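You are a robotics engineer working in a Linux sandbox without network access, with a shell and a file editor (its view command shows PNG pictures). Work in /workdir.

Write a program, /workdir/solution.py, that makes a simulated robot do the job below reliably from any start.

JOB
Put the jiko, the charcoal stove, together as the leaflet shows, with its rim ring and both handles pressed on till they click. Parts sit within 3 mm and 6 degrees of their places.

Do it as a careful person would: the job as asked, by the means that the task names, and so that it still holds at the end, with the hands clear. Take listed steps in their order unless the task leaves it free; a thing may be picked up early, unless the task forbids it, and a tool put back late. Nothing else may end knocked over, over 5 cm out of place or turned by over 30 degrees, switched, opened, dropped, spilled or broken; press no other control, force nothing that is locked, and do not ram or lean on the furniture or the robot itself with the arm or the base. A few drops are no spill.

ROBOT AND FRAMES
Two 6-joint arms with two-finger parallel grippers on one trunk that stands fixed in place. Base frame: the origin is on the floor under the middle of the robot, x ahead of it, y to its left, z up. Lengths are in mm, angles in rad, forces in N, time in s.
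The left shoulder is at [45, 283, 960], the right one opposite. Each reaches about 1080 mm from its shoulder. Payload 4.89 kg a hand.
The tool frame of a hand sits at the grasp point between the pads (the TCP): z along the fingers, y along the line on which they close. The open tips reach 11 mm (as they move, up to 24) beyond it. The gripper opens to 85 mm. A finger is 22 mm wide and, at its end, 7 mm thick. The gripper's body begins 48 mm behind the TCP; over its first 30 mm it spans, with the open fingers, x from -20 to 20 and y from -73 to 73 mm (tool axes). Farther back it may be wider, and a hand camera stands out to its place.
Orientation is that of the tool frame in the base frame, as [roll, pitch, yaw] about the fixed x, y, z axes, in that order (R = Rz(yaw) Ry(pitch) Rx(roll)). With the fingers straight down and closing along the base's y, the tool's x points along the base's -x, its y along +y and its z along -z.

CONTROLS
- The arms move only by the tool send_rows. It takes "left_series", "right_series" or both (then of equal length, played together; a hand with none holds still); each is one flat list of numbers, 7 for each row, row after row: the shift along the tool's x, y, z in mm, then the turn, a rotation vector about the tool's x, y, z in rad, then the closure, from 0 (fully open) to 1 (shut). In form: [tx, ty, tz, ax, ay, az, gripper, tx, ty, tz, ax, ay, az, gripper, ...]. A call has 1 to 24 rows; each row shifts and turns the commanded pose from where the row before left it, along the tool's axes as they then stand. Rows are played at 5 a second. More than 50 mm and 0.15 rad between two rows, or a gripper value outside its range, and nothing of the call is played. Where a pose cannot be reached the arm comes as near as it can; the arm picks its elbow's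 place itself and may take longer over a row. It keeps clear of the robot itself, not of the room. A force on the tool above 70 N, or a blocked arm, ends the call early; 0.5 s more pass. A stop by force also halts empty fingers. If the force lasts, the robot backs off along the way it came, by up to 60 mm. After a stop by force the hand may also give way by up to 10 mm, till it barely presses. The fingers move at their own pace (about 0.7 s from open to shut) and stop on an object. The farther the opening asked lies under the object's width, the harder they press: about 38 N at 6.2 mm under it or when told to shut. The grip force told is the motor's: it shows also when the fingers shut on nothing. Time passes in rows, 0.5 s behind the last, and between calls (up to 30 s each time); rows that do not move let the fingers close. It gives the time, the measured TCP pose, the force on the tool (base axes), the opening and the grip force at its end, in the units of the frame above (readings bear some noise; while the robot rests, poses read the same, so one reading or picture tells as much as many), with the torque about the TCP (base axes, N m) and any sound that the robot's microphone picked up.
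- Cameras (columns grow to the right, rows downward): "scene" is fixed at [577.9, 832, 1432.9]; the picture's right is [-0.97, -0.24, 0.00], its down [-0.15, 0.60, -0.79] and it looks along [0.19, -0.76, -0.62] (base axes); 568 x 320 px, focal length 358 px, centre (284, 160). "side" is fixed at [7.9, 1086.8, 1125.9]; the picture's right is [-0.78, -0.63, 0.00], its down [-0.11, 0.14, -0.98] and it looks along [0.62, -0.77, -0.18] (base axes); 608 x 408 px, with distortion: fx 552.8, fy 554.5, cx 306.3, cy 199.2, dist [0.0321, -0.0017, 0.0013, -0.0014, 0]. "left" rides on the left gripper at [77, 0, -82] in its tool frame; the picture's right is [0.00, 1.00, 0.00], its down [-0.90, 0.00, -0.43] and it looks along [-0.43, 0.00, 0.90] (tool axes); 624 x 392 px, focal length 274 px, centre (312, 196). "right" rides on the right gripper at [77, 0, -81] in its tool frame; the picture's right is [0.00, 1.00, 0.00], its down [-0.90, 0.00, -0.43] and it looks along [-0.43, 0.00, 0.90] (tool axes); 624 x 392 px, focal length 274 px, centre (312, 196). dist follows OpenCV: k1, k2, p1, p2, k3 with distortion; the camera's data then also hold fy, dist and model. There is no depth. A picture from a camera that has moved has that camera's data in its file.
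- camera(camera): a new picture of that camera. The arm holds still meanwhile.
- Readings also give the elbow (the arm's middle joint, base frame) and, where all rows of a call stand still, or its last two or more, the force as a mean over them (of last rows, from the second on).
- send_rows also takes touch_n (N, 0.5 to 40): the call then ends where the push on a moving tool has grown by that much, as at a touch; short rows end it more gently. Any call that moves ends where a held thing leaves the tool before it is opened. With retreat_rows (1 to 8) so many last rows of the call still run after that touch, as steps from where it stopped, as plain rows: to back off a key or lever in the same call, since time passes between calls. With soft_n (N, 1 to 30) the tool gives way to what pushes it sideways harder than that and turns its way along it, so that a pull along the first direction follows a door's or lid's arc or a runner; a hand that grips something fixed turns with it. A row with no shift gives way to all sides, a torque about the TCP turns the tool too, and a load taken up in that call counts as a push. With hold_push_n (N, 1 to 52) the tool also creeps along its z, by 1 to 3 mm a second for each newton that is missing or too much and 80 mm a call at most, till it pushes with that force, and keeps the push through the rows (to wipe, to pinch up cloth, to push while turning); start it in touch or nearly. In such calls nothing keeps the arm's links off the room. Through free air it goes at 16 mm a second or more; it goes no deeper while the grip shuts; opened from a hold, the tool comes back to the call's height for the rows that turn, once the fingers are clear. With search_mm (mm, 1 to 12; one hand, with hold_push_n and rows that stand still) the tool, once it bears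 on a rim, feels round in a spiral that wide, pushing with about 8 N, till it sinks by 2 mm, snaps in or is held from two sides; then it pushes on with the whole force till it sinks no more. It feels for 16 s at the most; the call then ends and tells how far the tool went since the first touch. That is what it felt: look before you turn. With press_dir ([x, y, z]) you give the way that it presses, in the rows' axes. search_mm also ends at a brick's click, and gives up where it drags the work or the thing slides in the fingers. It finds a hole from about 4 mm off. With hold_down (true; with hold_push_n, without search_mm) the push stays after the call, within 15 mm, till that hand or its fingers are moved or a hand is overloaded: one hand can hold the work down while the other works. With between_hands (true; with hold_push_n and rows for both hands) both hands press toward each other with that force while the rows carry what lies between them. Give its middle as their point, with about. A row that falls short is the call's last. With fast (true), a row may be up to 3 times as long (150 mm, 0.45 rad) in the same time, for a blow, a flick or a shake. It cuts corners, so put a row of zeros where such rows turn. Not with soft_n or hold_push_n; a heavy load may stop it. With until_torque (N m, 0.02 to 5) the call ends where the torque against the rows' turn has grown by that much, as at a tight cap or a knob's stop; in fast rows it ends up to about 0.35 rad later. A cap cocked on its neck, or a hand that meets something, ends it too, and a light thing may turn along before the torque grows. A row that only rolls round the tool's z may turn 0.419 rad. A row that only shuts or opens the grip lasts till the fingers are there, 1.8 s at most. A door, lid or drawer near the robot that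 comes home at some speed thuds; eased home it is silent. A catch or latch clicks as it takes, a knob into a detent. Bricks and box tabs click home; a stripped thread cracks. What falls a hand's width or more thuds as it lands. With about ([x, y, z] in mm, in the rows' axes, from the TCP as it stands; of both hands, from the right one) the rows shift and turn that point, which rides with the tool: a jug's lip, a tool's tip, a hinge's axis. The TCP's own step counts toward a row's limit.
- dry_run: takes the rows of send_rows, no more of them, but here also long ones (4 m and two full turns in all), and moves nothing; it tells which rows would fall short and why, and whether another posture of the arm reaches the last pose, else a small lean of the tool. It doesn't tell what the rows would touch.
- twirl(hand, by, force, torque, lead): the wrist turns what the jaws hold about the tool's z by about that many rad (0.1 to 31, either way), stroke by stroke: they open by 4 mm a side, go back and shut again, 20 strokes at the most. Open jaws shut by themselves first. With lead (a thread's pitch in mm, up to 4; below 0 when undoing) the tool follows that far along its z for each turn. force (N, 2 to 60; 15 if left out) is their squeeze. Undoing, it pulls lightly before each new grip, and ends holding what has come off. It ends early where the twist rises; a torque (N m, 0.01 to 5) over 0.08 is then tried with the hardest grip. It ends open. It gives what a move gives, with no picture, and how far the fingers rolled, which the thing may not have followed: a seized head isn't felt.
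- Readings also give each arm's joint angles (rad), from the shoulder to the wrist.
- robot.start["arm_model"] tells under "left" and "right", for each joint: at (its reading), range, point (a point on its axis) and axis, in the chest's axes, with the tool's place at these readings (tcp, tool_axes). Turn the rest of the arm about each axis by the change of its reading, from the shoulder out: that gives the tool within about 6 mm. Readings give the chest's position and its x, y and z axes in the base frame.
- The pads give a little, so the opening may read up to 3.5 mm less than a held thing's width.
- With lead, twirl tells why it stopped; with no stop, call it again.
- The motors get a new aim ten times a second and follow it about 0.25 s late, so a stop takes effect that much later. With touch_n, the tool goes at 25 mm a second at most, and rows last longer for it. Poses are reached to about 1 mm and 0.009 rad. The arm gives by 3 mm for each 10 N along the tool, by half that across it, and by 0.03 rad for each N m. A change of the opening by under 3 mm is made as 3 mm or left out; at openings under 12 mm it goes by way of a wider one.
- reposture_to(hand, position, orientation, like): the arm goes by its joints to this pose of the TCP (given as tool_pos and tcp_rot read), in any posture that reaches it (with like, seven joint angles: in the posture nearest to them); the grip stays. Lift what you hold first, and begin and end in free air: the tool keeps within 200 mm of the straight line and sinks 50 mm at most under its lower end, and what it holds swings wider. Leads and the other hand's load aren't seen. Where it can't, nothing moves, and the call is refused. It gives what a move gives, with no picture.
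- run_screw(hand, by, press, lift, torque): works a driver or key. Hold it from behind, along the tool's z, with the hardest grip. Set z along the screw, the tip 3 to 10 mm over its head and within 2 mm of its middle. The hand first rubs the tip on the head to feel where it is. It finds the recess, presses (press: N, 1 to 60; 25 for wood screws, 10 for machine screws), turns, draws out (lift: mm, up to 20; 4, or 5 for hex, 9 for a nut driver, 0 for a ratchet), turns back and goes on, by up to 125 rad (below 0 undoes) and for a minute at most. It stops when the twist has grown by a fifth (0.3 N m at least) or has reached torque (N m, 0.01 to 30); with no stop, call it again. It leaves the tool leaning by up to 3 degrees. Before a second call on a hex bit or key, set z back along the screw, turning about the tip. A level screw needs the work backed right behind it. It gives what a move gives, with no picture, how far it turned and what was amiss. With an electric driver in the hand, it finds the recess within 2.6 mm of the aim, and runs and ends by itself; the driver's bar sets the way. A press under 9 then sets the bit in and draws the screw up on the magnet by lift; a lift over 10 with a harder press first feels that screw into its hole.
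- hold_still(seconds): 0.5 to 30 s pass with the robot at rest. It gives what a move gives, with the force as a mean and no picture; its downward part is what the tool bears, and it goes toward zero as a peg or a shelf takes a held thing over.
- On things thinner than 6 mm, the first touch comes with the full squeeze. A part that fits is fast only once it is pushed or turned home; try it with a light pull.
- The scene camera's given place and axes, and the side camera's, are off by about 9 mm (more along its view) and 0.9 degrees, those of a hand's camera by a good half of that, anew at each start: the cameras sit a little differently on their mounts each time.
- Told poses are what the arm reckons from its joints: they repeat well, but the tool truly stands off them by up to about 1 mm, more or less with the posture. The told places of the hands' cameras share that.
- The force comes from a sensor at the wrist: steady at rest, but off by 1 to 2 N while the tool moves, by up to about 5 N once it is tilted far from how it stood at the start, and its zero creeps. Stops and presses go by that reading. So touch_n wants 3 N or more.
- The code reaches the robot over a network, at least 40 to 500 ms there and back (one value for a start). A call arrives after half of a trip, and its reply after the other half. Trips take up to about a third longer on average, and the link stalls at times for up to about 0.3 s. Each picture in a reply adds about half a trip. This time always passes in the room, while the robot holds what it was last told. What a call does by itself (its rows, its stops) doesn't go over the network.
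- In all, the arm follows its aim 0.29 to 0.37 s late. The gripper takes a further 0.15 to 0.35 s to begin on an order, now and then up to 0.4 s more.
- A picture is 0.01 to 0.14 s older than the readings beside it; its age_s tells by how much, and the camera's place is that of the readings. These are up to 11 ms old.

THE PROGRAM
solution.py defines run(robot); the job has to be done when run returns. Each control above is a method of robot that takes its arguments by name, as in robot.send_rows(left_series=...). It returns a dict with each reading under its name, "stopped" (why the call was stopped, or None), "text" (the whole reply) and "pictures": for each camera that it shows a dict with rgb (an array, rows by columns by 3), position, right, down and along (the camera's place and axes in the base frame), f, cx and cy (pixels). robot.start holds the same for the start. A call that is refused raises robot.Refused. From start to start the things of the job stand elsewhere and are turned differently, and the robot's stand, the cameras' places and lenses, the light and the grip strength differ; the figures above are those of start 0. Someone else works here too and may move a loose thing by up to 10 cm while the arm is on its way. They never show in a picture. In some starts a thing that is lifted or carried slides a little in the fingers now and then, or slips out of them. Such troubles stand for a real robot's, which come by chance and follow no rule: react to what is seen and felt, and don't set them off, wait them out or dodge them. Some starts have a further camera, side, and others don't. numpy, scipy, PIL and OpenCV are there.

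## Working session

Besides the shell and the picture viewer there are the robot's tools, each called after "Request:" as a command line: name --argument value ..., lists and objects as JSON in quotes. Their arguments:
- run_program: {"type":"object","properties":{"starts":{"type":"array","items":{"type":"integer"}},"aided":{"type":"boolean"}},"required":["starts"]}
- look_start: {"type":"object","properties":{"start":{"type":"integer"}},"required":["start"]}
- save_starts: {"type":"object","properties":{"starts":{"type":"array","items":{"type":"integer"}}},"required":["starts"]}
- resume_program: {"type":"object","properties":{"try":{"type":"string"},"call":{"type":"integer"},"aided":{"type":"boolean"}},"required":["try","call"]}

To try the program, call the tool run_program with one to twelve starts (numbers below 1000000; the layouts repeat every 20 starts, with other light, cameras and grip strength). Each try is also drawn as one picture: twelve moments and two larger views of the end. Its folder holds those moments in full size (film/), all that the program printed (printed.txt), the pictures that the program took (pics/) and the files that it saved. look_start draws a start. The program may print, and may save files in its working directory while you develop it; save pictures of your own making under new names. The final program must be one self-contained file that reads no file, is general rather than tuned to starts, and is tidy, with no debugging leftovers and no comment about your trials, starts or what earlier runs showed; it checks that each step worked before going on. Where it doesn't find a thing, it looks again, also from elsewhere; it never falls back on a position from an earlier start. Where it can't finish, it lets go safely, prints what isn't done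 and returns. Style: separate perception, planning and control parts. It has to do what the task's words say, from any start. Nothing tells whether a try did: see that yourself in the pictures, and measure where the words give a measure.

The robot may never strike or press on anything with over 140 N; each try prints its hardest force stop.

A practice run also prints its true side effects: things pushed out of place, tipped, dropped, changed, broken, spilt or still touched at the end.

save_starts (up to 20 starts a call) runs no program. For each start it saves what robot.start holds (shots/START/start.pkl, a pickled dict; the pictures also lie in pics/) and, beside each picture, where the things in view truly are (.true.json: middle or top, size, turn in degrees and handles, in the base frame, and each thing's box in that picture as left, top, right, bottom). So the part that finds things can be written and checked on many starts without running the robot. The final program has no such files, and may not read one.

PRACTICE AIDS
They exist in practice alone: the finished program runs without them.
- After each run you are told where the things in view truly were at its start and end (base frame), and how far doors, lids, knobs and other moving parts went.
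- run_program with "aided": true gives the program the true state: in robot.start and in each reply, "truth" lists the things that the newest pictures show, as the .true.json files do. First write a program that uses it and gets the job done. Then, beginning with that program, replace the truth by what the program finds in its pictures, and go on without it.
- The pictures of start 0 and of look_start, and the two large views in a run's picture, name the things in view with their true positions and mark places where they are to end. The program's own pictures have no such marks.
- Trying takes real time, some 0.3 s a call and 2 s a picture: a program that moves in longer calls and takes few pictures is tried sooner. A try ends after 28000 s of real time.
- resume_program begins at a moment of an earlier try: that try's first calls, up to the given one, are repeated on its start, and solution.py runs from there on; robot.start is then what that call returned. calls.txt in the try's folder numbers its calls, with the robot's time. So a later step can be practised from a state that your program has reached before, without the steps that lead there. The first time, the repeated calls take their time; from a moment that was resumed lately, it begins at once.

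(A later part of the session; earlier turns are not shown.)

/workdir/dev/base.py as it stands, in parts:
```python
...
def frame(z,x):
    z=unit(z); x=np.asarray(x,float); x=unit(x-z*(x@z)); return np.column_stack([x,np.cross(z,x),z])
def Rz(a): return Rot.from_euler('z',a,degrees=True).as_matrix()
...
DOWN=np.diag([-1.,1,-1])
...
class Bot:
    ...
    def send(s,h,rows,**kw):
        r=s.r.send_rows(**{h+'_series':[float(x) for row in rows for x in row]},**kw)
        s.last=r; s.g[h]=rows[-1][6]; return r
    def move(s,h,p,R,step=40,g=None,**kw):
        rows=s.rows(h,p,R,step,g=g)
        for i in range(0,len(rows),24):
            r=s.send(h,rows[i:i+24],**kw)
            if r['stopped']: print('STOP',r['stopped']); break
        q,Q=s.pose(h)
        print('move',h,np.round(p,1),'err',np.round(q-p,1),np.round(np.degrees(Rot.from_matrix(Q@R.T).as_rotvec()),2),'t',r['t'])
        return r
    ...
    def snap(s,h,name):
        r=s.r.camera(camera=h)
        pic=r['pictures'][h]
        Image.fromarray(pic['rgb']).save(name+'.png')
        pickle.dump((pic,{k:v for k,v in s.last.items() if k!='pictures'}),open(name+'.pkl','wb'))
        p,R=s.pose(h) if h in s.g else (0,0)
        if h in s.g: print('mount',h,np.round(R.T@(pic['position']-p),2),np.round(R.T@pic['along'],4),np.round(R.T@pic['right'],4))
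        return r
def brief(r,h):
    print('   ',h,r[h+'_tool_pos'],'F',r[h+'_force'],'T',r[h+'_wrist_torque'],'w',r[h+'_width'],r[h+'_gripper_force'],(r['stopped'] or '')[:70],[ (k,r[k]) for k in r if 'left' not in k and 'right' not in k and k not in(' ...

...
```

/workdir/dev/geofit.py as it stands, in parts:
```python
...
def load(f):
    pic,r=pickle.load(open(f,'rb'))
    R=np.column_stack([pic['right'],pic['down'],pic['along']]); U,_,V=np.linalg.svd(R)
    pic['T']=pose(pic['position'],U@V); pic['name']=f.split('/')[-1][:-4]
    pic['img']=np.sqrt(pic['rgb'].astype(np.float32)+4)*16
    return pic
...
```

```bash
cd /workdir && cat dev/base.py && cat dev/e5.py && cat dev/geofit.py && cat dev/head.py
```

```text
import numpy as np, pickle, time
from scipy.spatial.transform import Rotation as Rot
from PIL import Image

def unit(v):
    v=np.asarray(v,float); return v/np.linalg.norm(v)
def frame(z,x):
    z=unit(z); x=np.asarray(x,float); x=unit(x-z*(x@z)); return np.column_stack([x,np.cross(z,x),z])
def Rz(a): return Rot.from_euler('z',a,degrees=True).as_matrix()
def Ry(a): return Rot.from_euler('y',a,degrees=True).as_matrix()
def Rx(a): return Rot.from_euler('x',a,degrees=True).as_matrix()
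DOWN=np.diag([-1.,1,-1])
CAM_T=np.array([77.,0,-82]); CAM_R=np.column_stack([[0,1,0],[-0.9027,0,-0.4302],[-0.4302,0,0.9027]])
class Bot:
    def __init__(s,robot):
        s.r=robot; s.last=robot.start; s.g={'left':0.,'right':0.}; s.n=0; s.log=[]
    def pose(s,h):
        return np.array(s.last[h+'_tool_pos'],float),Rot.from_euler('xyz',s.last[h+'_tcp_rot']).as_matrix()
    def rows(s,h,p,R,step=40,astep=0.12,g=None):
        p0,R0=s.pose(h); p=np.asarray(p,float)
        rv=Rot.from_matrix(R0.T@R).as_rotvec()
        n=max(1,int(np.ceil(max(np.linalg.norm(p-p0)/step,np.linalg.norm(rv)/astep))))
        out=[];Rc=R0
        for i in range(n):
            out.append(list(Rc.T@(p-p0)/n)+list(rv/n)+[s.g[h] if g is None else g])
            Rc=Rc@Rot.from_rotvec(rv/n).as_matrix()
        return out
    def send(s,h,rows,**kw):
        r=s.r.send_rows(**{h+'_series':[float(x) for row in rows for x in row]},**kw)
        s.last=r; s.g[h]=rows[-1][6]; return r
    def move(s,h,p,R,step=40,g=None,**kw):
        rows=s.rows(h,p,R,step,g=g)
        for i in range(0,len(rows),24):
            r=s.send(h,rows[i:i+24],**kw)
            if r['stopped']: print('STOP',r['stopped']); break
        q,Q=s.pose(h)
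        print('move',h,np.round(p,1),'err',np.round(q-p,1),np.round(np.degrees(Rot.from_matrix(Q@R.T).as_rotvec()),2),'t',r['t'])
        return r
    def look(s,h,cam,at,up=None,xdir=None):
        along=unit(np.asarray(at,float)-cam)
        down=np.asarray(xdir if xdir is not None else [1,0,0],float); down=unit(down-along*(down@along))
        Rc=np.column_stack([np.cross(down,along),down,along])
        R=Rc@CAM_R.T; p=np.asarray(cam,float)-R@CAM_T
        return p,R
    def snap(s,h,name):
        r=s.r.camera(camera=h)
        pic=r['pictures'][h]
        Image.fromarray(pic['rgb']).save(name+'.png')
        pickle.dump((pic,{k:v for k,v in s.last.items() if k!='pictures'}),open(name+'.pkl','wb'))
        p,R=s.pose(h) if h in s.g else (0,0)
        if h in s.g: print('mount',h,np.round(R.T@(pic['position']-p),2),np.round(R.T@pic['along'],4),np.round(R.T@pic['right'],4))
        return r
def brief(r,h):
    print('   ',h,r[h+'_tool_pos'],'F',r[h+'_force'],'T',r[h+'_wrist_torque'],'w',r[h+'_width'],r[h+'_gripper_force'],(r['stopped'] or '')[:70],[ (k,r[k]) for k in r if 'left' not in k and 'right' not in k and k not in('text','truth','pictures','t','stopped','chest position','chest axes')])

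LIM=np.array([[-2.967,2.967],[-1.658,1.954],[0.035,2.862],[-1.152,4.764],[0.05,2.967],[-3.054,3.054]])
def ik(h,p,R):
    M=np.diag([1.,-1,1]) if h=='left' else np.eye(3)
    p=M@np.asarray(p,float); R=M@R@M
    W=p-242*R[:,2]-np.array([60,-420,960.])
    r=np.hypot(W[0],W[1])
    if r<140: return None
    q0=np.arctan2(W[1],W[0])-np.arcsin(134/r)
    phi,d,q6=Rot.from_matrix(Rz(-np.degrees(q0))@R@DOWN).as_euler('YXZ')
    u=np.sqrt(r*r-134**2)-100*np.cos(phi); v=W[2]+100*np.sin(phi)
    c=(u*u+v*v-425**2-392**2)/(2*425*392)
    if abs(c)>1: return None
    q3=np.arccos(c); q1=np.arctan2(u,v)-np.arctan2(392*np.sin(q3),425+392*c)
    return np.array([q0,q1,q3,q1+q3-phi,np.pi/2-d,-q6])
def ok(h,p,R,m=0.15):
    q=ik(h,p,R)
    return q is not None and np.all(q>LIM[:,0]+m) and np.all(q<LIM[:,1]-0.03)
def H(p=(0,0,0),R=np.eye(3)):
    T=np.eye(4);T[:3,:3]=R;T[:3,3]=p;return T
def run(robot):
    b=Bot(robot)
    def grip(h,g,n=3): r=b.send(h,[[0]*6+[g]]*n); brief(r,h); return r
    def go(h,T,**k): r=b.move(h,T[:3,3],T[:3,:3],**k); (k and brief(r,h)); return r
    def fine(h,T):
        go(h,T)
        for i in range(2): go(h,T)
    def up(T,d): return H((0,0,d))@T
    def tru(n): print([(t['centre'],t['yaw'],t['tilt']) for t in robot.camera(camera='scene')['truth'] if t['name']==n])
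    B=H((769.1,44.8,740),Rz(-96.6))
    h='right'
    b.move('left',[560,400,1050],DOWN)
    pan=H((850,-442,766))@H(R=Rz(-160)@Rx(-5))@H((0,-51.5,-19))@H((-.48,-1.35,-.14),Rot.from_rotvec([.0075,.0437,.008]).as_matrix())
    pan=H((0,-.9,0))@pan
    z=np.array([0,np.sin(.35),-np.cos(.35)]); G=H(np.array([0,-16,8])-z*23.5,frame(z,[0,-1,0]))
    grip(h,.62); go(h,up(pan@G,120)); fine(h,up(pan@G,40)); go(h,pan@G,step=10,touch_n=8); grip(h,1,4)
    go(h,up(pan@G,40),step=10); grip(h,1); b.snap(h,'pan_a')
    go(h,up(pan@G,130))
    goal=B@H((0,-105,5))
    pre=goal@H((0,-145,1))@G
    go(h,up(pre,150)); fine(h,pre); b.snap(h,'pan_b'); tru('ash pan')
    for y in(-125,-90,-40,-10,3):
        r=go(h,goal@H((0,y,1))@G,step=10,touch_n=10)
        if r['stopped']: break
    grip(h,.62); tru('ash pan'); tru('jiko body')
    go(h,goal@G@H((0,0,-60))); go(h,up(goal@G@H((0,0,-60)),130))
    # liner
    a=np.radians(17.5); z=np.array([0,np.sin(a),-np.cos(a)]); G=H(np.array([0,-81.4,75])+z*6,frame(z,[-1,0,0]))
    L=H((817,-228,749)); grip(h,.6); go(h,up(L@G,100)); go(h,L@G@H((0,0,-40))); go(h,L@G,step=10,touch_n=8); grip(h,1,4)
    go(h,up(L@G,130),step=20); goal=H((769.1,44.8,799.5))
    go(h,up(goal@G,80),step=25); fine(h,up(goal@G,15)); tru('clay liner'); go(h,up(goal@G,-4),step=5,touch_n=7); grip(h,1); tru('clay liner'); grip(h,.7)
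    go(h,goal@G@H((0,0,-50))); tru('clay liner'); go(h,up(goal@G,100))
    # grate
    G=H((0,0,9+23.5),DOWN); L=H((665.5,-211.3,749)); grip(h,.6); go(h,up(L@G,180)); fine(h,up(L@G,30)); go(h,L@G,step=10,touch_n=8); grip(h,1,4)
    go(h,up(L@G,150)); goal=H((769.1,44.8,811.5)); go(h,up(goal@G,90)); fine(h,up(goal@G,15)); go(h,up(goal@G,-4),step=5,touch_n=4); grip(h,.7); b.snap(h,'grate_a')
    go(h,up(goal@G,120)); tru('iron grate'); b.move(h,[600,-350,1000],DOWN)
    # ring
    h='left'; G=H((0,85.5,28-12+22.5),DOWN); L=H((789,420,749)); grip(h,.5); go(h,up(L@G,100)); fine(h,up(L@G,30)); go(h,L@G,step=10,touch_n=8); grip(h,1,4)
    go(h,up(L@G,150),step=20); grip(h,1); b.snap(h,'ring_a'); goal=H((769.1,44.8,849.5)); go(h,up(goal@G,50)); fine(h,up(goal@G,30)); tru('rim ring'); b.snap(h,'ring_b')
    go(h,up(goal@G,-3),step=4,touch_n=6); tru('rim ring'); grip(h,1); grip(h,.66); tru('rim ring')
    go(h,up(goal@G,50)); grip(h,1)
    for az in(90,270):
        T=H(np.array([769.1,44.8,877.5+24])+Rz(az)@[85,0,0],DOWN)
        go(h,up(T,20)); r=go(h,up(T,-2),step=4,touch_n=4)
        for i in range(6):
            r=b.send(h,[[0,0,2,0,0,0,1]]*1); brief(r,h)
            if r[h+'_force'][2]>35: break
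        tru('rim ring'); go(h,up(T,20))
    go(h,up(T,100)); b.snap('scene','end')
import pickle,sys
exec(open('/workdir/dev/head.py').read()); exec(open('/workdir/src/10_geometry.py').read())
from PIL import Image,ImageDraw
def load(f):
    pic,r=pickle.load(open(f,'rb'))
    R=np.column_stack([pic['right'],pic['down'],pic['along']]); U,_,V=np.linalg.svd(R)
    pic['T']=pose(pic['position'],U@V); pic['name']=f.split('/')[-1][:-4]
    pic['img']=np.sqrt(pic['rgb'].astype(np.float32)+4)*16
    return pic
def proj(pic,T,P):
    q=apply(inv(T),P); return q[:,:2]/q[:,2:]*pic['f']+[pic['cx']-.5,pic['cy']-.5]
def visible(shape,W,T,sp):
    eye=apply(inv(W),T[:3,3]); p,t=shape.edges(eye,sp)
    d=np.linalg.norm(p-eye,axis=1); first,_=shape.cast(eye,unit(p-eye))
    return p,t,first>d-0.5
def match(pic,uv,n,R):
    s=np.arange(-R-1,R+1.01,0.5); tt=np.column_stack([-n[:,1],n[:,0]])
    prof=0
    for k in(-1.5,0,1.5):
        g=(uv[:,None]+s[None,:,None]*n[:,None]+k*tt[:,None]).astype(np.float32)
        prof=prof+cv2.remap(pic['img'],g[...,0],g[...,1],cv2.INTER_CUBIC,borderMode=cv2.BORDER_REPLICATE)/3
    G=np.linalg.norm(prof[:,2:]-prof[:,:-2],axis=2); s=s[1:-1]
    c=G[:,1:-1]; pk=(c>G[:,:-2])&(c>=G[:,2:])
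    sc=np.where(pk,np.minimum(c,30)*np.exp(-.5*(s[1:-1]/(R*.6))**2),0)
    j=sc.argmax(1); i=np.arange(len(j)); a,b,c=G[i,j],G[i,j+1],G[i,j+2]
    off=s[j+1]+0.5*0.5*(a-c)/np.minimum(a-2*b+c,-1e-6)
    w=np.clip((b-5)/15,0,1)*(sc.max(1)>0)
    return np.clip(off,-R-1,R+1),w
def fit(build,P,free,views,Rs=(8,6,4,3,2,2,1.5),sp=3.03,prior={},mask=True):
    """build(P)-> list of (shape,pose fn(view), view filter); cam offsets P['L0'..'L5'], P['R0'..]"""
    def camT(P,v): return v['T']@twist(np.array([P.get(v['hand']+str(i),0)*(1 if i<3 else .01) for i in range(6)]))
    def pts(P,items):
        ms=build(P); out=[]
        for k,v,sel,n in items:
            sh,W=ms[k][0],ms[k][1]; T=camT(P,v)
            if callable(W): W=W(v)
            p,t=sh.edges(apply(inv(W),T[:3,3]),sp)
            if len(p)!=len(sel): return None
            out.append((proj(v,T,apply(W,p[sel]))*n).sum(1))
        return np.concatenate(out)
    P0=dict(P)
    for R in Rs:
        ms=build(P); items=[];res=[];ws=[]
        for k,(sh,W0,names) in enumerate(ms):
            for v in views:
                if names and v['name'] not in names: continue
                W=W0(v) if callable(W0) else W0
                T=camT(P,v); p,t,vis=visible(sh,W,T,sp)
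                uv=proj(v,T,apply(W,p)); d=proj(v,T,apply(W,p+t*.1))-uv
                vis&=(uv[:,0]>4)&(uv[:,0]<620)&(uv[:,1]>4)&(uv[:,1]<388)&(apply(inv(T)@W,p)[:,2]>20)
                if mask and not callable(W0): vis&=~((uv[:,1]>245)&(np.abs(uv[:,0]-312)>80))
                if vis.sum()<3: continue
                d=unit(d[vis]); n=np.column_stack([-d[:,1],d[:,0]])
                off,w=match(v,uv[vis],n,R); items.append((k,v,vis,n)); res.append(off); ws.append(w)
        res=np.concatenate(res); ws=np.concatenate(ws); f0=pts(P,items); J=[]
        for name in free:
            for e in(0.01,-0.01):
                Q=dict(P);Q[name]=P.get(name,0)+e; f=pts(Q,items)
                if f is not None: break
            J.append((f-f0)/e if f is not None else f0*0)
        J=np.array(J).T; dx=np.zeros(len(free)); lam=np.array([1/prior.get(n,5.)**2 for n in free]); x0=np.array([P0.get(n,0)-P.get(n,0) for n in free])
        for it in range(8):
            r=res-J@dx; w=ws/(1+(r/(R*.25))**2)**2*2
            H=J.T@(J*w[:,None])+np.diag(lam); dx=np.linalg.solve(H,J.T@(w*res)+lam*x0)
        for n,d in zip(free,dx): P[n]=P.get(n,0)+d
    sd=np.sqrt(np.diag(np.linalg.inv(H)))
    print('rms',np.sqrt((w*r*r).sum()/w.sum()),'inl',(np.abs(r)<.7)[ws>0].mean(),len(r))
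    print(', '.join(f"{n}={P[n]:.2f}({s:.2f})" for n,s in zip(free,sd)))
    return camT
def draw(build,P,views,out,crop=(152,10,472,300),S=2,cols=3):
    ims=[]
    for v in views:
        T=v['T']@twist(np.array([P.get(v['hand']+str(i),0)*(1 if i<3 else .01) for i in range(6)]))
        im=Image.fromarray(v['rgb']).crop(crop); im=im.resize((im.width*S,im.height*S),Image.BICUBIC); D=ImageDraw.Draw(im)
        for sh,W,names in build(P):
            if names and v['name'] not in names: continue
            if callable(W): W=W(v)
            p,t,vis=visible(sh,W,T,1.5); uv=(proj(v,T,apply(W,p[vis]))+.5-crop[:2])*S-.5
            for u in uv: D.point(tuple(np.round(u)),fill=(255,0,255))
        ims.append(im.rotate(180))
    w,h=ims[0].size; M=Image.new('RGB',(w*cols,h*((len(ims)+cols-1)//cols)))
    for i,im in enumerate(ims): M.paste(im,(i%cols*w,i//cols*h))
    M.save(out)
V={}
for n in 'body1 body2 body3 body4 body5 ring0 ring1 rest0 rest1'.split(): V[n]=load(f'/workdir/runs/003_start1/{n}.pkl'); V[n]['hand']='L'
for n in 'body6 body7 liner1 grate0 grate1 h0 h1 h2 pan0 pan1 pan2'.split(): V[n]=load(f'/workdir/runs/003_start1/{n}.pkl'); V[n]['hand']='R'
def tri(P,*obs):
    A=0;b=0
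    for n,u,v_ in obs:
        v=V[n]; T=v['T']@twist(np.array([P.get(v['hand']+str(i),0)*(1 if i<3 else .01) for i in range(6)]))
        u,v_=472-(u%640)/2,300-(v_%580)/2
        d=T[:3,:3]@unit([(u-312)/v['f'],(v_-196)/v['f'],1]); M=np.eye(3)-np.outer(d,d); A=A+M; b=b+M@T[:3,3]
    return np.linalg.solve(A,b)
import itertools
import cv2
import numpy as np
from scipy.spatial.transform import Rotation
from scipy import ndimage
```

View /workdir/start0/pics/000_scene.png

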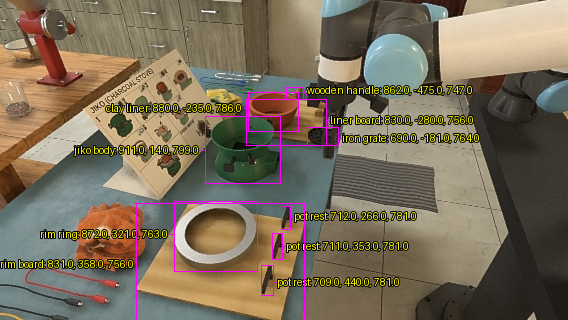

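```bash
cd /workdir && tail -60 runs/006_start1/printed.txt; ls runs/006_start1; python3 - <<'E'
import pickle
s=pickle.load(open('shots/1/start.pkl','rb'))
print(s.keys()); print(s['text'][:1500])
E
```

```text
STOP stopped in row 4 (right hand): the force on the tool changed by as much as was asked; the commanded pose now lies on the row's line, as far along as the tool got
move right [769.1  44.8 840. ] err [0.5 0.1 5.8] [-0.09 -0.17 -0.09] t 88.7
    right [769.6, 44.9, 845.8] F [-0.7, 0.5, -0.9] T [-0.08, -0.06, 0.0] w 15.6 36.0 stopped in row 4 (right hand): the force on the tool changed by as muc []
    right [769.6, 44.9, 845.8] F [-0.2, 0.1, 0.4] T [0.0, -0.04, 0.01] w 25.1 0.0  []
mount right [ 77.06  -1.15 -81.23] [-4.305e-01  9.000e-04  9.026e-01] [ 2.e-04  1.e+00 -1.e-03]
move right [769.1  44.8 964. ] err [-0.4 -0.4  0.3] [0.21 0.23 0.38] t 92.3
[([770.0, 45.0, 827.0], -82.0, 0)]
move right [ 600 -350 1000] err [-0.8  1.1  1.6] [0.02 0.11 0.03] t 95.5
    left [559.5, 399.7, 1049.8] F [0.1, 0.0, 0.0] T [0.03, 0.01, 0.0] w 42.9 0.2  []
move left [789.  505.5 887.5] err [ 0.2 -0.1  0. ] [-0.09  0.11  0.02] t 99.9
move left [789.  505.5 817.5] err [ 0.  -0.1  0. ] [0.03 0.   0.02] t 101.1
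move left [789.  505.5 817.5] err [-0.1  0.1  0.2] [0.03 0.   0.02] t 102.0
move left [789.  505.5 817.5] err [-0.1  0.1  0.2] [0.03 0.   0.02] t 103.0
move left [789.  505.5 787.5] err [ 0.2  0.2 -0.3] [0.03 0.   0.02] t 105.0
    left [789.2, 505.7, 787.2] F [-0.2, 0.0, -0.1] T [0.01, -0.02, 0.01] w 42.9 0.1  []
    left [789.1, 505.7, 787.2] F [-0.1, 0.1, -0.3] T [0.1, -0.1, -0.01] w 23.9 35.6  []
move left [789.  505.5 937.5] err [0.1 0.2 0. ] [-0.09 -0.17  0.03] t 109.7
    left [789.1, 505.7, 937.5] F [-0.3, 0.2, -2.5] T [0.13, -0.05, -0.01] w 23.9 36.1  []
    left [789.1, 505.8, 937.3] F [-0.2, 0.2, -2.6] T [0.14, -0.02, -0.01] w 23.9 36.1  []
mount left [ 77.06   0.95 -81.44] [-4.308e-01  7.000e-04  9.024e-01] [-5.e-04  1.e+00 -1.e-03]
move left [769.1 130.3 938. ] err [-0.7  0.5 -0.7] [-0.09 -0.    0.02] t 114.3
move left [769.1 130.3 918. ] err [ 0.1  0.  -0.1] [-0.09  0.11  0.09] t 115.3
move left [769.1 130.3 918. ] err [0.1 0.  0.4] [0.21 0.11 0.09] t 116.2
move left [769.1 130.3 918. ] err [-0.1  0.1  0.2] [ 0.21 -0.17 -0.38] t 117.2
[([769.0, 45.0, 895.0], 0.0, 0)]
mount left [ 76.66   1.29 -81.83] [-0.4286 -0.0018  0.9035] [-0.     1.     0.002]
STOP stopped in row 9 (left hand): the force on the tool changed by as much as was asked; the commanded pose now lies on the row's line, as far along as the tool got
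move left [769.1 130.3 885. ] err [0.  0.3 4.1] [-0.09  0.17  0.09] t 120.6
    left [769.1, 130.6, 889.1] F [-0.1, 0.1, 0.7] T [0.16, -0.01, -0.02] w 23.9 35.9 stopped in row 9 (left hand): the force on the tool changed by as much []
[([769.0, 45.0, 866.0], 0.0, 0)]
    left [769.0, 130.6, 889.1] F [0.2, 0.0, 0.4] T [0.13, 0.04, 0.0] w 23.9 36.2  []
    left [769.0, 130.6, 889.2] F [0.2, 0.2, 0.0] T [-0.03, 0.04, 0.0] w 28.5 0.0  []
[([769.0, 45.0, 865.0], 0.0, 0)]
move left [769.1 130.3 938. ] err [-0.2 -0.6 -0.5] [-0.09 -0.    0.09] t 125.6
    left [769.0, 129.6, 937.8] F [-0.1, 0.1, -0.3] T [-0.02, -0.03, 0.0] w 0.0 29.0  []
move left [769.1 129.8 921.5] err [0.3 0.4 0.1] [ 0.21 -0.17 -0.32] t 128.6
STOP stopped in row 6 (left hand): the force on the tool changed by as much as was asked; the commanded pose now lies on the row's line, as far along as the tool got
move left [769.1 129.8 899.5] err [-0.7 -0.4  3.9] [ 0.21 -0.11  0.21] t 130.6
    left [768.4, 129.4, 903.4] F [0.0, -0.2, 0.8] T [-0.01, 0.03, 0.0] w 0.0 25.6 stopped in row 6 (left hand): the force on the tool changed by as much []
    left [768.4, 129.4, 903.2] F [-0.5, -0.2, 3.6] T [0.03, 0.01, 0.0] w 0.0 25.5  []
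    left [768.4, 129.8, 902.2] F [-0.8, 0.4, 5.7] T [0.03, 0.04, -0.02] w 0.0 26.0  []
    left [768.4, 129.9, 901.7] F [-1.3, 0.4, 9.0] T [0.02, 0.07, -0.02] w 0.0 25.8  []
    left [768.4, 129.9, 901.7] F [-2.2, 0.4, 13.5] T [0.02, 0.09, -0.02] w 0.0 26.3  []
    left [768.5, 129.9, 901.7] F [-3.1, 0.7, 17.3] T [0.04, 0.11, -0.04] w 0.0 25.4  []
    left [768.4, 129.8, 901.7] F [-3.8, 1.3, 21.1] T [0.02, 0.15, -0.04] w 0.0 25.4  []
[([769.0, 45.0, 865.0], 0.0, 1)]
move left [769.1 129.8 921.5] err [ -0.3   0.1 -11.1] [-0.09  0.4   0.09] t 137.8
move left [769.1 -40.2 921.5] err [-0.8  0.1  0. ] [ 0.03 -0.11 -0.21] t 139.6
STOP stopped in row 6 (left hand): the force on the tool changed by as much as was asked; the commanded pose now lies on the row's line, as far along as the tool got
move left [769.1 -40.2 899.5] err [ 0.1 -0.4  4.1] [-0.09 -0.11 -0.21] t 141.7
    left [769.2, -40.6, 903.6] F [0.2, 0.0, 0.9] T [0.03, -0.01, 0.01] w 0.0 25.9 stopped in row 6 (left hand): the force on the tool changed by as much []
    left [769.1, -40.7, 903.4] F [-0.3, 0.0, 3.3] T [0.03, -0.01, 0.01] w 0.0 25.9  []
    left [769.4, -40.8, 902.7] F [-0.9, -1.6, 5.6] T [-0.03, 0.02, 0.04] w 0.0 26.4  []
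    left [769.4, -40.9, 901.8] F [-0.8, 0.2, 7.6] T [0.01, 0.03, 0.02] w 0.0 25.8  []
    left [769.4, -40.9, 901.8] F [-2.0, -1.1, 10.6] T [0.02, 0.09, 0.03] w 0.0 25.8  []
    left [769.5, -40.9, 901.8] F [-2.7, -0.6, 14.2] T [0.0, 0.11, 0.04] w 0.0 25.5  []
    left [769.5, -40.9, 901.7] F [-3.0, -0.3, 17.7] T [0.03, 0.18, 0.05] w 0.0 25.5  []
[([769.0, 45.0, 865.0], 0.0, 1)]
move left [769.1 -40.2 921.5] err [ -0.2   0.7 -11.1] [0.49 0.4  0.32] t 148.9
move left [ 769.1  -40.2 1001.5] err [0.2 0.4 0.6] [ 0.09 -0.11 -0.32] t 150.3
calls.txt
end.pkl
end.png
film
film.png
grate_a.pkl
grate_a.png
pan_a.pkl
pan_a.png
pan_b.pkl
pan_b.png
pics
printed.txt
ring_a.pkl
ring_a.png
ring_b.pkl
ring_b.png
solution.py
dict_keys(['stopped', 'text', 't', 'left_tool_pos', 'left_tcp_rot', 'left_force', 'left_wrist_torque', 'left_width', 'left_gripper_force', 'left_joint angles', 'left_elbow', 'right_tool_pos', 'right_tcp_rot', 'right_force', 'right_wrist_torque', 'right_width', 'right_gripper_force', 'right_joint angles', 'right_elbow', 'chest position', 'chest axes', 'pictures', 'arm_model'])
t: 0.0
left_tool_pos: [551.9, 265.9, 1114.3]
left_tcp_rot: [3.141, 0.0, -3.141]
left_force: [0.0, 0.0, 0.0]
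left_wrist_torque: [0.0, 0.0, 0.0]
left_width: 85.1
left_gripper_force: 0.1
left_joint angles: [0.04, 0.016, 0.0, 1.628, 1.644, 1.571, 0.04]
left_elbow: [66.0, 413.1, 1384.9]
right_tool_pos: [626.4, -189.7, 1076.4]
right_tcp_rot: [3.141, 0.0, 3.142]
right_force: [0.0, 0.0, 0.0]
right_wrist_torque: [0.0, 0.0, 0.0]
right_width: 85.1
right_gripper_force: 0.1
right_joint angles: [0.166, 0.258, 0.0, 1.447, 1.703, 1.571, 0.166]
right_elbow: [165.9, -394.9, 1370.9]
chest position: [-0.0, 0.0, 960.0]
chest axes: [[1.0, 0.0, 0.0], [0.0, 1.0, 0.0], [0.0, 0.0, 1.0]]
```

View /workdir/leaf0_big.png

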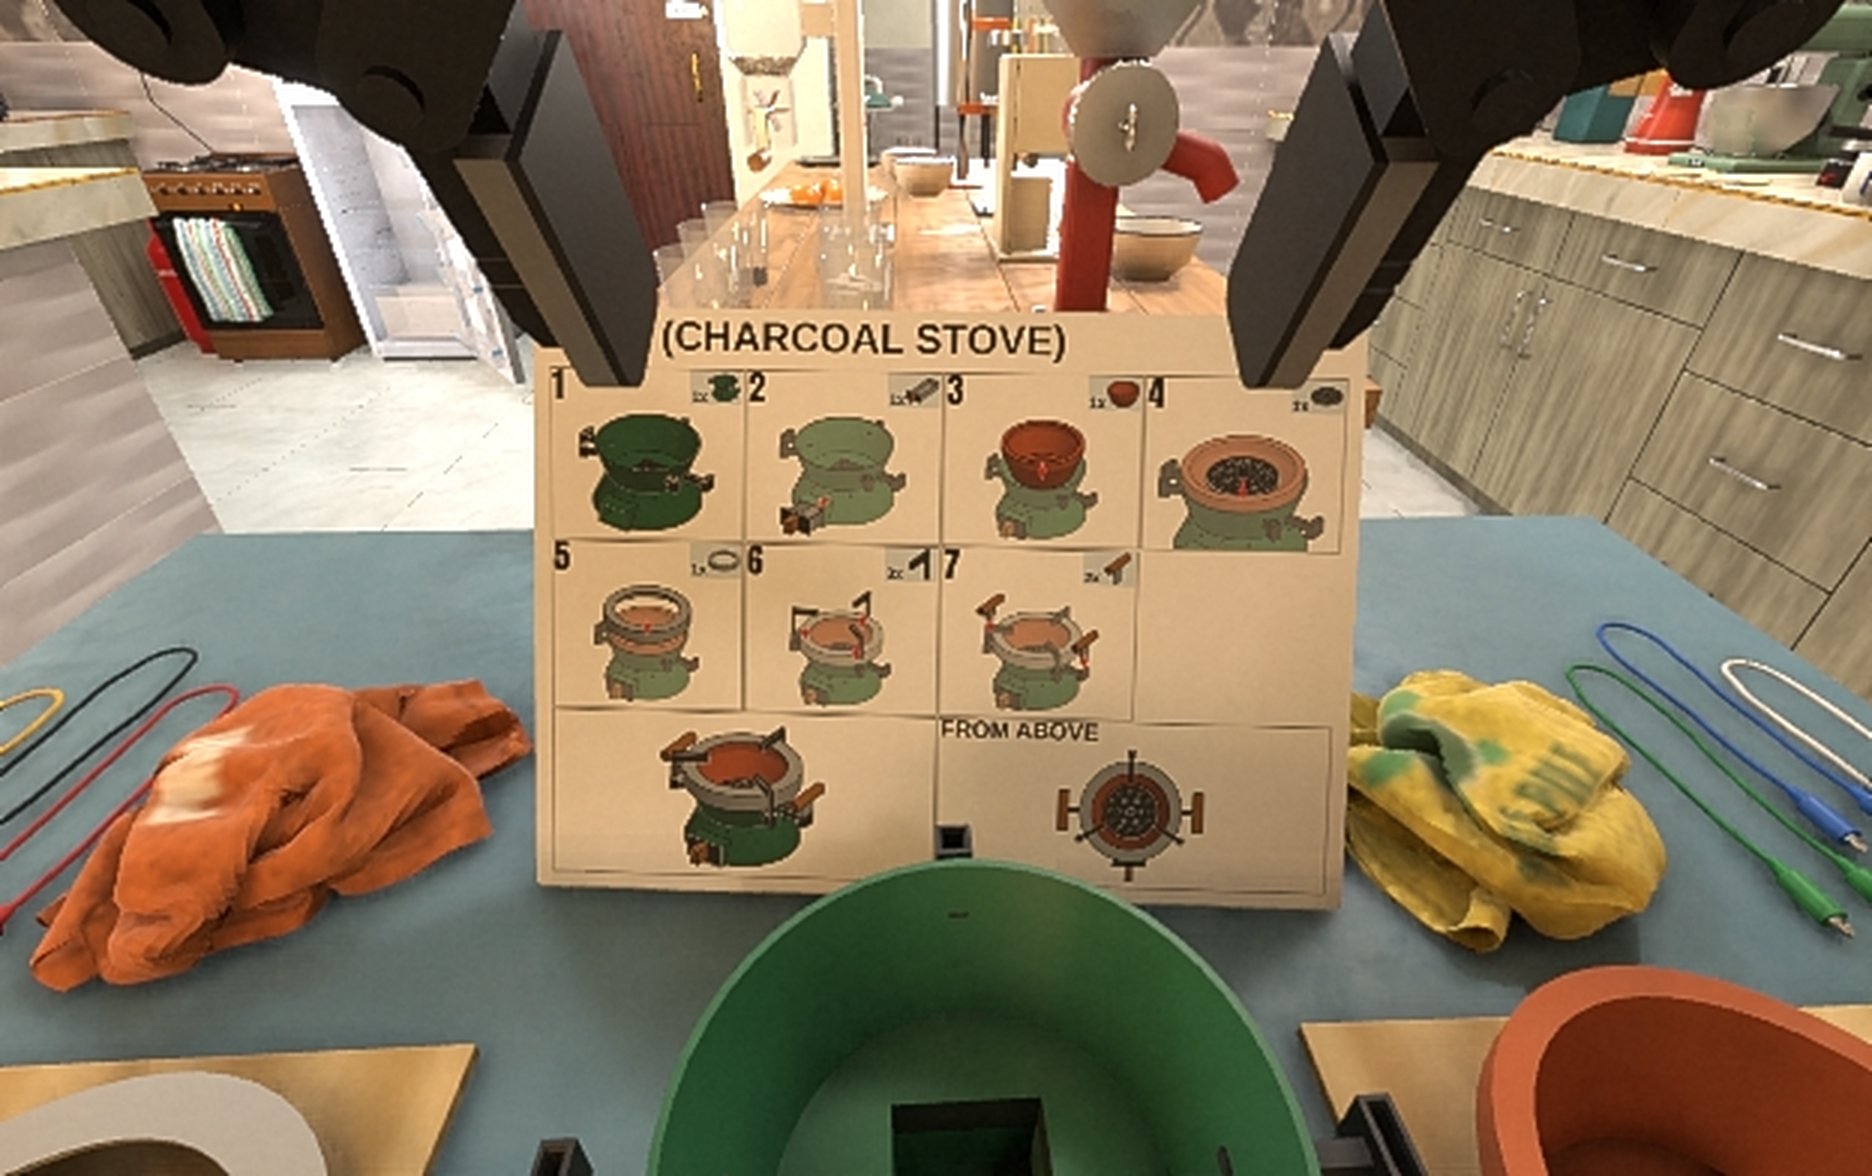

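```bash
cd /workdir && tail -42 runs/006_start1/calls.txt | cut -c1-200; cat shots/1/pics/000_scene.true.json | head -c 3000; python3 - <<'E'
import pickle
p,r=pickle.load(open('runs/006_start1/end.pkl','rb'))
print(r['text'])
E
```

```text
68 102.0 s send_rows
69 103.0 s send_rows
70 105.0 s send_rows
71 107.0 s send_rows
72 109.7 s send_rows
73 111.1 s send_rows
74 111.3 s camera
75 114.3 s send_rows
76 115.3 s send_rows
77 116.2 s send_rows
78 117.2 s send_rows
79 117.4 s camera
80 117.6 s camera
81 120.6 s send_rows
82 120.7 s camera
83 122.2 s send_rows
84 124.2 s send_rows
85 124.3 s camera
86 125.6 s send_rows
87 127.6 s send_rows
88 128.6 s send_rows
89 130.6 s send_rows
90 131.6 s send_rows
91 132.6 s send_rows
92 133.6 s send_rows
93 134.6 s send_rows
94 135.6 s send_rows
95 136.6 s send_rows
96 136.7 s camera
97 137.8 s send_rows
98 139.6 s send_rows
99 141.7 s send_rows
100 142.7 s send_rows
101 143.7 s send_rows
102 144.7 s send_rows
103 145.7 s send_rows
104 146.7 s send_rows
105 147.7 s send_rows
106 147.8 s camera
107 148.9 s send_rows
108 150.3 s send_rows
109 150.4 s camera
{"time_s": 0.0, "things": [{"name": "jiko body", "centre": [776.0, 44.0, 799.0], "size": [267.0, 223.0, 118.0], "yaw": -97.0, "tilt": 0, "foot_top_z": [740.0, 858.0], "box": [248, 94, 328, 169]}, {"name": "ash pan", "centre": [850.0, -442.0, 766.0], "size": [66.0, 167.0, 38.0], "yaw": -160.0, "tilt": 5, "foot_top_z": [740.0, 792.0], "box": [393, 227, 473, 294]}, {"name": "clay liner", "centre": [817.0, -228.0, 786.0], "size": [175.0, 175.0, 75.0], "yaw": -85.0, "tilt": 0, "foot_top_z": [749.0, 824.0], "box": [322, 154, 399, 221]}, {"name": "iron grate", "centre": [665.0, -211.0, 764.0], "size": [106.0, 106.0, 30.0], "yaw": -85.0, "tilt": 0, "foot_top_z": [749.0, 779.0], "box": [275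, 200, 321, 235]}, {"name": "pot rest", "centre": [651.0, 431.0, 781.0], "size": [60.0, 8.0, 65.0], "yaw": -83.0, "tilt": 1, "foot_top_z": [748.0, 814.0], "box": [196, 70, 207, 89]}, {"name": "pot rest", "centre": [661.0, 344.0, 781.0], "size": [60.0, 8.0, 65.0], "yaw": -83.0, "tilt": 1, "foot_top_z": [748.0, 814.0], "box": [207, 81, 220, 101]}, {"name": "pot rest", "centre": [671.0, 258.0, 781.0], "size": [60.0, 8.0, 65.0], "yaw": -83.0, "tilt": 1, "foot_top_z": [748.0, 814.0], "box": [220, 93, 233, 114]}, {"name": "rim ring", "centre": [789.0, 420.0, 763.0], "size": [195.0, 195.0, 28.0], "yaw": 0.0, "tilt": 0, "foot_top_z": [749.0, 777.0], "box": [213, 62, 262, 97]}, {"name": "wooden handle", "centre": [629.0, -308.0, 756.0], "size": [20.0, 80.0, 62.0], "yaw": 110.0, "tilt": 81, "foot_top_z": [741.0, 770.0], "box": [282, 232, 319, 265]}, {"name": "wooden handle", "centre": [719.0, -381.0, 756.0], "size": [20.0, 80.0, 62.0], "yaw": -70.0, "tilt": 81, "foot_top_z": [741.0, 770.0], "box": [345, 251, 383, 282]}, {"name": "liner board", "centre": [771.0, -278.0, 756.0], "size": [280.0, 320.0, 33.0], "yaw": -85.0, "tilt": 0, "foot_top_z": [740.0, 773.0], "box": [262, 183, 447, 303]}, {"name": "rim board", "centre": [780.0, 362.0, 756.0], "size": [270.0, 320.0, 33.0], "yaw": -83.0, "tilt": 0, "foot_top_z": [740.0, 773.0], "box": [186, 69, 309, 128]}]}t: 150.3
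left_tool_pos: [769.3, -39.8, 1002.1]
left_tcp_rot: [3.14, 0.002, 3.136]
left_force: [0.1, -0.1, -0.8]
left_wrist_torque: [0.01, 0.03, -0.02]
left_width: 0.0
left_gripper_force: 29.7
left_joint angles: [0.417, 0.942, 0.0, 0.539, 1.484, 1.574, 0.412]
left_elbow: [372.1, 274.0, 1210.1]
right_tool_pos: [599.9, -349.0, 1001.3]
right_tcp_rot: [-3.14, -0.004, 3.142]
right_force: [0.0, 0.2, 0.4]
right_wrist_torque: [-0.03, -0.01, -0.01]
right_width: 25.1
right_gripper_force: 0.1
right_joint angles: [-0.117, 0.145, 0.0, 1.782, 1.923, 1.573, -0.117]
right_elbow: [121.8, -419.9, 1381.0]
left joints allow a turn about the tool's z of: [3.316, -2.618]
chest position: [-0.1, -0.1, 960.0]
chest axes: [[1.0, 0.0, 0.0], [0.0, 1.0, 0.0], [0.0, 0.0, 1.0]]
```

View /workdir/runs/006_start1/film.png

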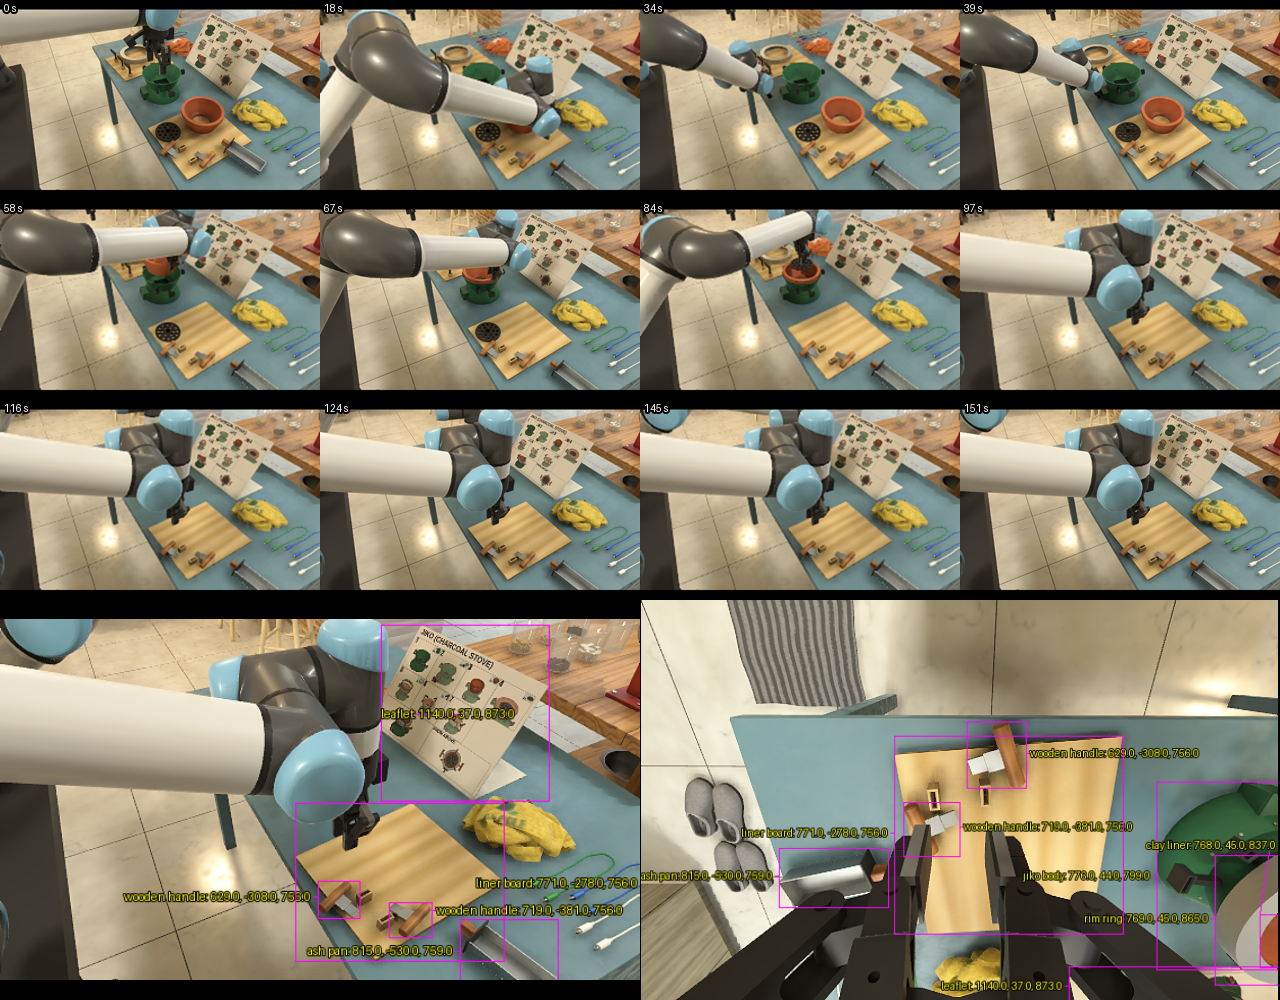

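```bash
cd /workdir && cat > dev/e6.py <<'E'
def run(robot):
    b=Bot(robot)
    def grip(h,g,n=3): r=b.send(h,[[0]*6+[g]]*n); brief(r,h); return r
    def go(h,T,**k): r=b.move(h,T[:3,3],T[:3,:3],**k); (k and brief(r,h)); return r
    def up(T,d): return H((0,0,d))@T
    def tru(n): print([(t['centre'],t['yaw'],t['tilt'],t['foot_top_z']) for t in robot.camera(camera='scene')['truth'] if t['name']==n])
    h='left'; b.g['left']=1.0; b.g['right']=.7
    for az in(90,270):
        T=H(np.array([769.1,44.8,877.5+24])+Rz(az)@[85,0,0],DOWN)
        go(h,up(T,20)); r=go(h,up(T,-2),step=4,touch_n=4); n=0
        for i in range(12):
            r=b.send(h,[[0,0,3,0,0,0,1]]*1); brief(r,h); n+=1
            if any(w in r['text'].lower() for w in('click','sound','micro','heard')): print(r['text'])
            if r[h+'_force'][2]>42: break
        tru('rim ring'); b.send(h,[[0,0,-3*n,0,0,0,1]]); go(h,up(T,20)); tru('rim ring')
    b.snap('scene','end')
E
cat dev/base.py dev/e6.py > solution.py
```

```text
(no output)
```

Request:
resume_program --try "006_start1" --call 87 --aided true

```text
start 1: the program crashed; ended at 128 s after 0 calls; force stops 0; side effects: none; picture: runs/007_start1/film.png
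truly, at the start (base frame, mm): jiko body middle [776.0, 44.0, 799.0], turned -97.0 degrees; ash pan middle [850.0, -442.0, 766.0], turned -160.0 degrees; clay liner middle [817.0, -228.0, 786.0], turned -85.0 degrees; iron grate middle [665.0, -211.0, 764.0], turned -85.0 degrees; pot rest middle [651.0, 431.0, 781.0], turned -83.0 degrees; pot rest middle [661.0, 344.0, 781.0], turned -83.0 degrees; pot rest middle [671.0, 258.0, 781.0], turned -83.0 degrees; rim ring middle [789.0, 420.0, 763.0], turned 0.0 degrees; wooden handle middle [629.0, -308.0, 756.0], turned 110.0 degrees; wooden handle middle [719.0, -381.0, 756.0], turned -70.0 degrees; liner board middle [771.0, -278.0, 756.0], turned -85.0 degrees; rim board middle [780.0, 362.0, 756.0], turned -83.0 degrees
truly, at the end (base frame, mm): jiko body middle [776.0, 44.0, 799.0], turned -97.0 degrees; ash pan middle [815.0, -530.0, 759.0], turned -166.0 degrees; clay liner middle [768.0, 45.0, 837.0], turned -83.0 degrees; iron grate middle [770.0, 45.0, 827.0], turned -82.0 degrees; pot rest middle [651.0, 431.0, 780.0], turned -83.0 degrees; pot rest middle [661.0, 345.0, 780.0], turned -83.0 degrees; pot rest middle [671.0, 258.0, 780.0], turned -83.0 degrees; rim ring middle [769.0, 45.0, 865.0], turned 0.0 degrees; wooden handle middle [629.0, -308.0, 756.0], turned 110.0 degrees; wooden handle middle [719.0, -381.0, 756.0], turned -70.0 degrees; rim board middle [780.0, 362.0, 756.0], turned -83.0 degrees; liner board middle [771.0, -278.0, 756.0], turned -85.0 degrees; leaflet middle [1140.0, 37.0, 873.0], turned -86.0 degrees; small orange t-shirt middle [1079.0, 380.0, 762.0], its own corners (two of the hem, then the upper outer ends) [[1000.0, 374.0, 742.0], [1077.0, 381.0, 741.0], [1127.0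, 283.0, 741.0], [1025.0, 451.0, 741.0]], the middle of its top edge [1167.0, 360.0, 744.0], 20% lying open
Traceback (most recent call last):
  File "solution.py", line 81, in run
    T=H(np.array([769.1,44.8,877.5+24])+Rz(az)@[85,0,0],DOWN)
      ^
NameError: name 'H' is not defined. Did you mean: 'h'?
```

```bash
cd /workdir && cat >> dev/base.py <<'E'
def H(p=(0,0,0),R=np.eye(3)):
    T=np.eye(4);T[:3,:3]=R;T[:3,3]=p;return T
E
cat dev/base.py dev/e6.py > solution.py
```

```text
(no output)
```

Request:
resume_program --try "006_start1" --call 87 --aided true

```text
start 1: the program ran to its end; ended at 158 s after 31 calls; force stops 0; side effects: none; picture: runs/008_start1/film.png
truly, at the start (base frame, mm): jiko body middle [776.0, 44.0, 799.0], turned -97.0 degrees; ash pan middle [850.0, -442.0, 766.0], turned -160.0 degrees; clay liner middle [817.0, -228.0, 786.0], turned -85.0 degrees; iron grate middle [665.0, -211.0, 764.0], turned -85.0 degrees; pot rest middle [651.0, 431.0, 781.0], turned -83.0 degrees; pot rest middle [661.0, 344.0, 781.0], turned -83.0 degrees; pot rest middle [671.0, 258.0, 781.0], turned -83.0 degrees; rim ring middle [789.0, 420.0, 763.0], turned 0.0 degrees; wooden handle middle [629.0, -308.0, 756.0], turned 110.0 degrees; wooden handle middle [719.0, -381.0, 756.0], turned -70.0 degrees; liner board middle [771.0, -278.0, 756.0], turned -85.0 degrees; rim board middle [780.0, 362.0, 756.0], turned -83.0 degrees
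truly, at the end (base frame, mm): jiko body middle [776.0, 44.0, 799.0], turned -97.0 degrees; ash pan middle [815.0, -530.0, 759.0], turned -166.0 degrees; clay liner middle [768.0, 45.0, 837.0], turned -83.0 degrees; iron grate middle [770.0, 45.0, 827.0], turned -82.0 degrees; pot rest middle [651.0, 431.0, 780.0], turned -83.0 degrees; pot rest middle [661.0, 345.0, 780.0], turned -83.0 degrees; pot rest middle [671.0, 258.0, 780.0], turned -83.0 degrees; rim ring middle [769.0, 45.0, 865.0], turned 0.0 degrees; wooden handle middle [629.0, -308.0, 756.0], turned 110.0 degrees; wooden handle middle [719.0, -381.0, 756.0], turned -70.0 degrees; liner board middle [771.0, -278.0, 756.0], turned -85.0 degrees; leaflet middle [1140.0, 37.0, 873.0], turned -86.0 degrees; small yellow t-shirt middle [1074.0, -303.0, 761.0], its own corners (two of the hem, then the upper outer ends) [[1044.0, -318.0, 746.0], [1070.0, -321.0, 741.0], [1136.0, -389.0, 741.0], [1053.0, -208.0, 745.0]], the middle of its top edge [1122.0, -279.0, 742.0], 21% lying open; rim board middle [780.0, 362.0, 756.0], turned -83.0 degrees
] T [0.0, 0.03, 0.02] w 0.0 25.3 stopped in row 6 (left hand): the force on the tool changed by as much []
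    left [768.6, 130.2, 903.1] F [-0.8, 0.2, 5.2] T [0.01, 0.01, 0.0] w 0.0 25.9  []
    left [768.5, 130.3, 901.7] F [-1.1, 1.1, 9.1] T [0.05, 0.08, -0.03] w 0.0 25.9  []
    left [768.5, 130.3, 901.7] F [-0.9, 2.3, 13.7] T [0.09, 0.1, -0.04] w 0.0 26.0  []
    left [768.5, 130.2, 901.6] F [-2.1, 2.8, 19.2] T [0.11, 0.12, -0.05] w 0.0 25.4  []
    left [768.5, 130.2, 901.6] F [-3.2, 3.4, 24.9] T [0.08, 0.19, -0.05] w 0.0 25.2  []
    left [768.6, 130.2, 901.5] F [-5.2, 2.1, 30.3] T [0.09, 0.21, -0.09] w 0.0 25.6  []
    left [768.7, 130.2, 901.5] F [-6.2, 4.5, 36.3] T [0.13, 0.22, -0.14] w 0.0 25.8  []
    left [768.8, 130.2, 901.5] F [-6.7, 5.1, 41.2] T [0.13, 0.26, -0.13] w 0.0 26.2  []
    left [768.9, 130.2, 901.4] F [-8.3, 5.5, 47.2] T [0.16, 0.29, -0.16] w 0.0 25.8  []
[([769.0, 45.0, 865.0], 0.0, 1, [849.0, 882.0])]
move left [769.1 129.8 921.5] err [-0.3 -0.1 -0.2] [ 0.32 -0.   -0.21] t 141.8
[([769.0, 45.0, 865.0], 0.0, 0, [851.0, 880.0])]
move left [769.1 -40.2 921.5] err [ 0.2 -0.4  0.3] [-0.09 -0.11 -0.09] t 143.8
STOP stopped in row 6 (left hand): the force on the tool changed by as much as was asked; the commanded pose now lies on the row's line, as far along as the tool got
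move left [769.1 -40.2 899.5] err [0.9 0.7 4.1] [-0.09  0.11  0.32] t 146.0
    left [770.0, -39.5, 903.6] F [0.3, 0.1, 0.6] T [0.02, 0.03, 0.0] w 0.0 25.6 stopped in row 6 (left hand): the force on the tool changed by as much []
    left [770.0, -39.7, 903.3] F [-0.2, 0.2, 4.9] T [0.01, 0.01, 0.0] w 0.0 26.1  []
    left [770.1, -40.0, 901.7] F [-0.3, -0.7, 8.5] T [0.06, 0.05, 0.0] w 0.0 25.3  []
    left [770.0, -40.0, 901.7] F [1.9, -0.6, 12.6] T [0.0, 0.03, -0.01] w 0.0 25.7  []
    left [770.0, -39.9, 901.7] F [1.0, 0.0, 17.8] T [0.02, 0.08, -0.01] w 0.0 25.5  []
    left [769.9, -39.9, 901.6] F [0.1, 0.4, 23.1] T [0.04, 0.11, 0.0] w 0.0 25.6  []
    left [769.9, -40.0, 901.6] F [-0.8, 0.8, 28.2] T [0.08, 0.16, 0.0] w 0.0 25.4  []
    left [769.9, -40.2, 901.5] F [-1.7, 1.0, 33.4] T [0.09, 0.2, -0.01] w 0.0 25.8  []
    left [770.0, -40.4, 901.4] F [-2.8, 1.6, 38.7] T [0.11, 0.22, 0.03] w 0.0 26.2  []
    left [770.0, -40.4, 901.3] F [-4.8, 0.8, 43.8] T [0.06, 0.28, 0.07] w 0.0 25.6  []
[([769.0, 44.0, 865.0], 0.0, 1, [849.0, 882.0])]
move left [769.1 -40.2 921.5] err [ 0.6 -0.8 -0.8] [-0.09  0.11  0.21] t 157.1
[([769.0, 45.0, 865.0], 0.0, 0, [851.0, 880.0])]
```

```bash
cd /workdir && cat > dev/e7.py <<'E'
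def run(robot):
    b=Bot(robot)
    def grip(h,g,n=3): r=b.send(h,[[0]*6+[g]]*n); brief(r,h); return r
    def go(h,T,**k): r=b.move(h,T[:3,3],T[:3,:3],**k); (k and brief(r,h)); return r
    def up(T,d): return H((0,0,d))@T
    def tru(n): print([(t['centre'],t['yaw'],t['tilt'],t['foot_top_z']) for t in robot.camera(camera='scene')['truth'] if t['name']==n])
    b.g['left']=1.0; b.g['right']=.7
    grip('right',1.)
    T={}
    for h,s in(('left',1),('right',-1)):
        z=np.array([0,-s*np.sin(.2),-np.cos(.2)])
        T[h]=H(np.array([769.1,44.8+s*85,879.5])-z*24.5,frame(z,[-1,0,0]))
        go(h,up(T[h],60)); go(h,up(T[h],5)); go(h,up(T[h],5))
    n=0
    for i in range(14):
        kw={}
        for h in T: kw[h+'_series']=[float(x) for x in list(T[h][:3,:3].T@[0,0,-2.])+[0,0,0,1]]
        r=robot.send_rows(**kw); b.last=r; n+=1
        brief(r,'left'); brief(r,'right')
        if any(w in r['text'].lower() for w in('click','sound','micro','heard')): print(r['text']); print(list(r))
        tru('rim ring')
        if r['left_force'][2]>30: break
    for h in T: kw[h+'_series']=[float(x) for x in list(T[h][:3,:3].T@[0,0,2.*n+20])+[0,0,0,1]]
    b.last=robot.send_rows(**kw); tru('rim ring')
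    b.snap('scene','end')
E
cat dev/base.py dev/e7.py > solution.py
```

```text
(no output)
```

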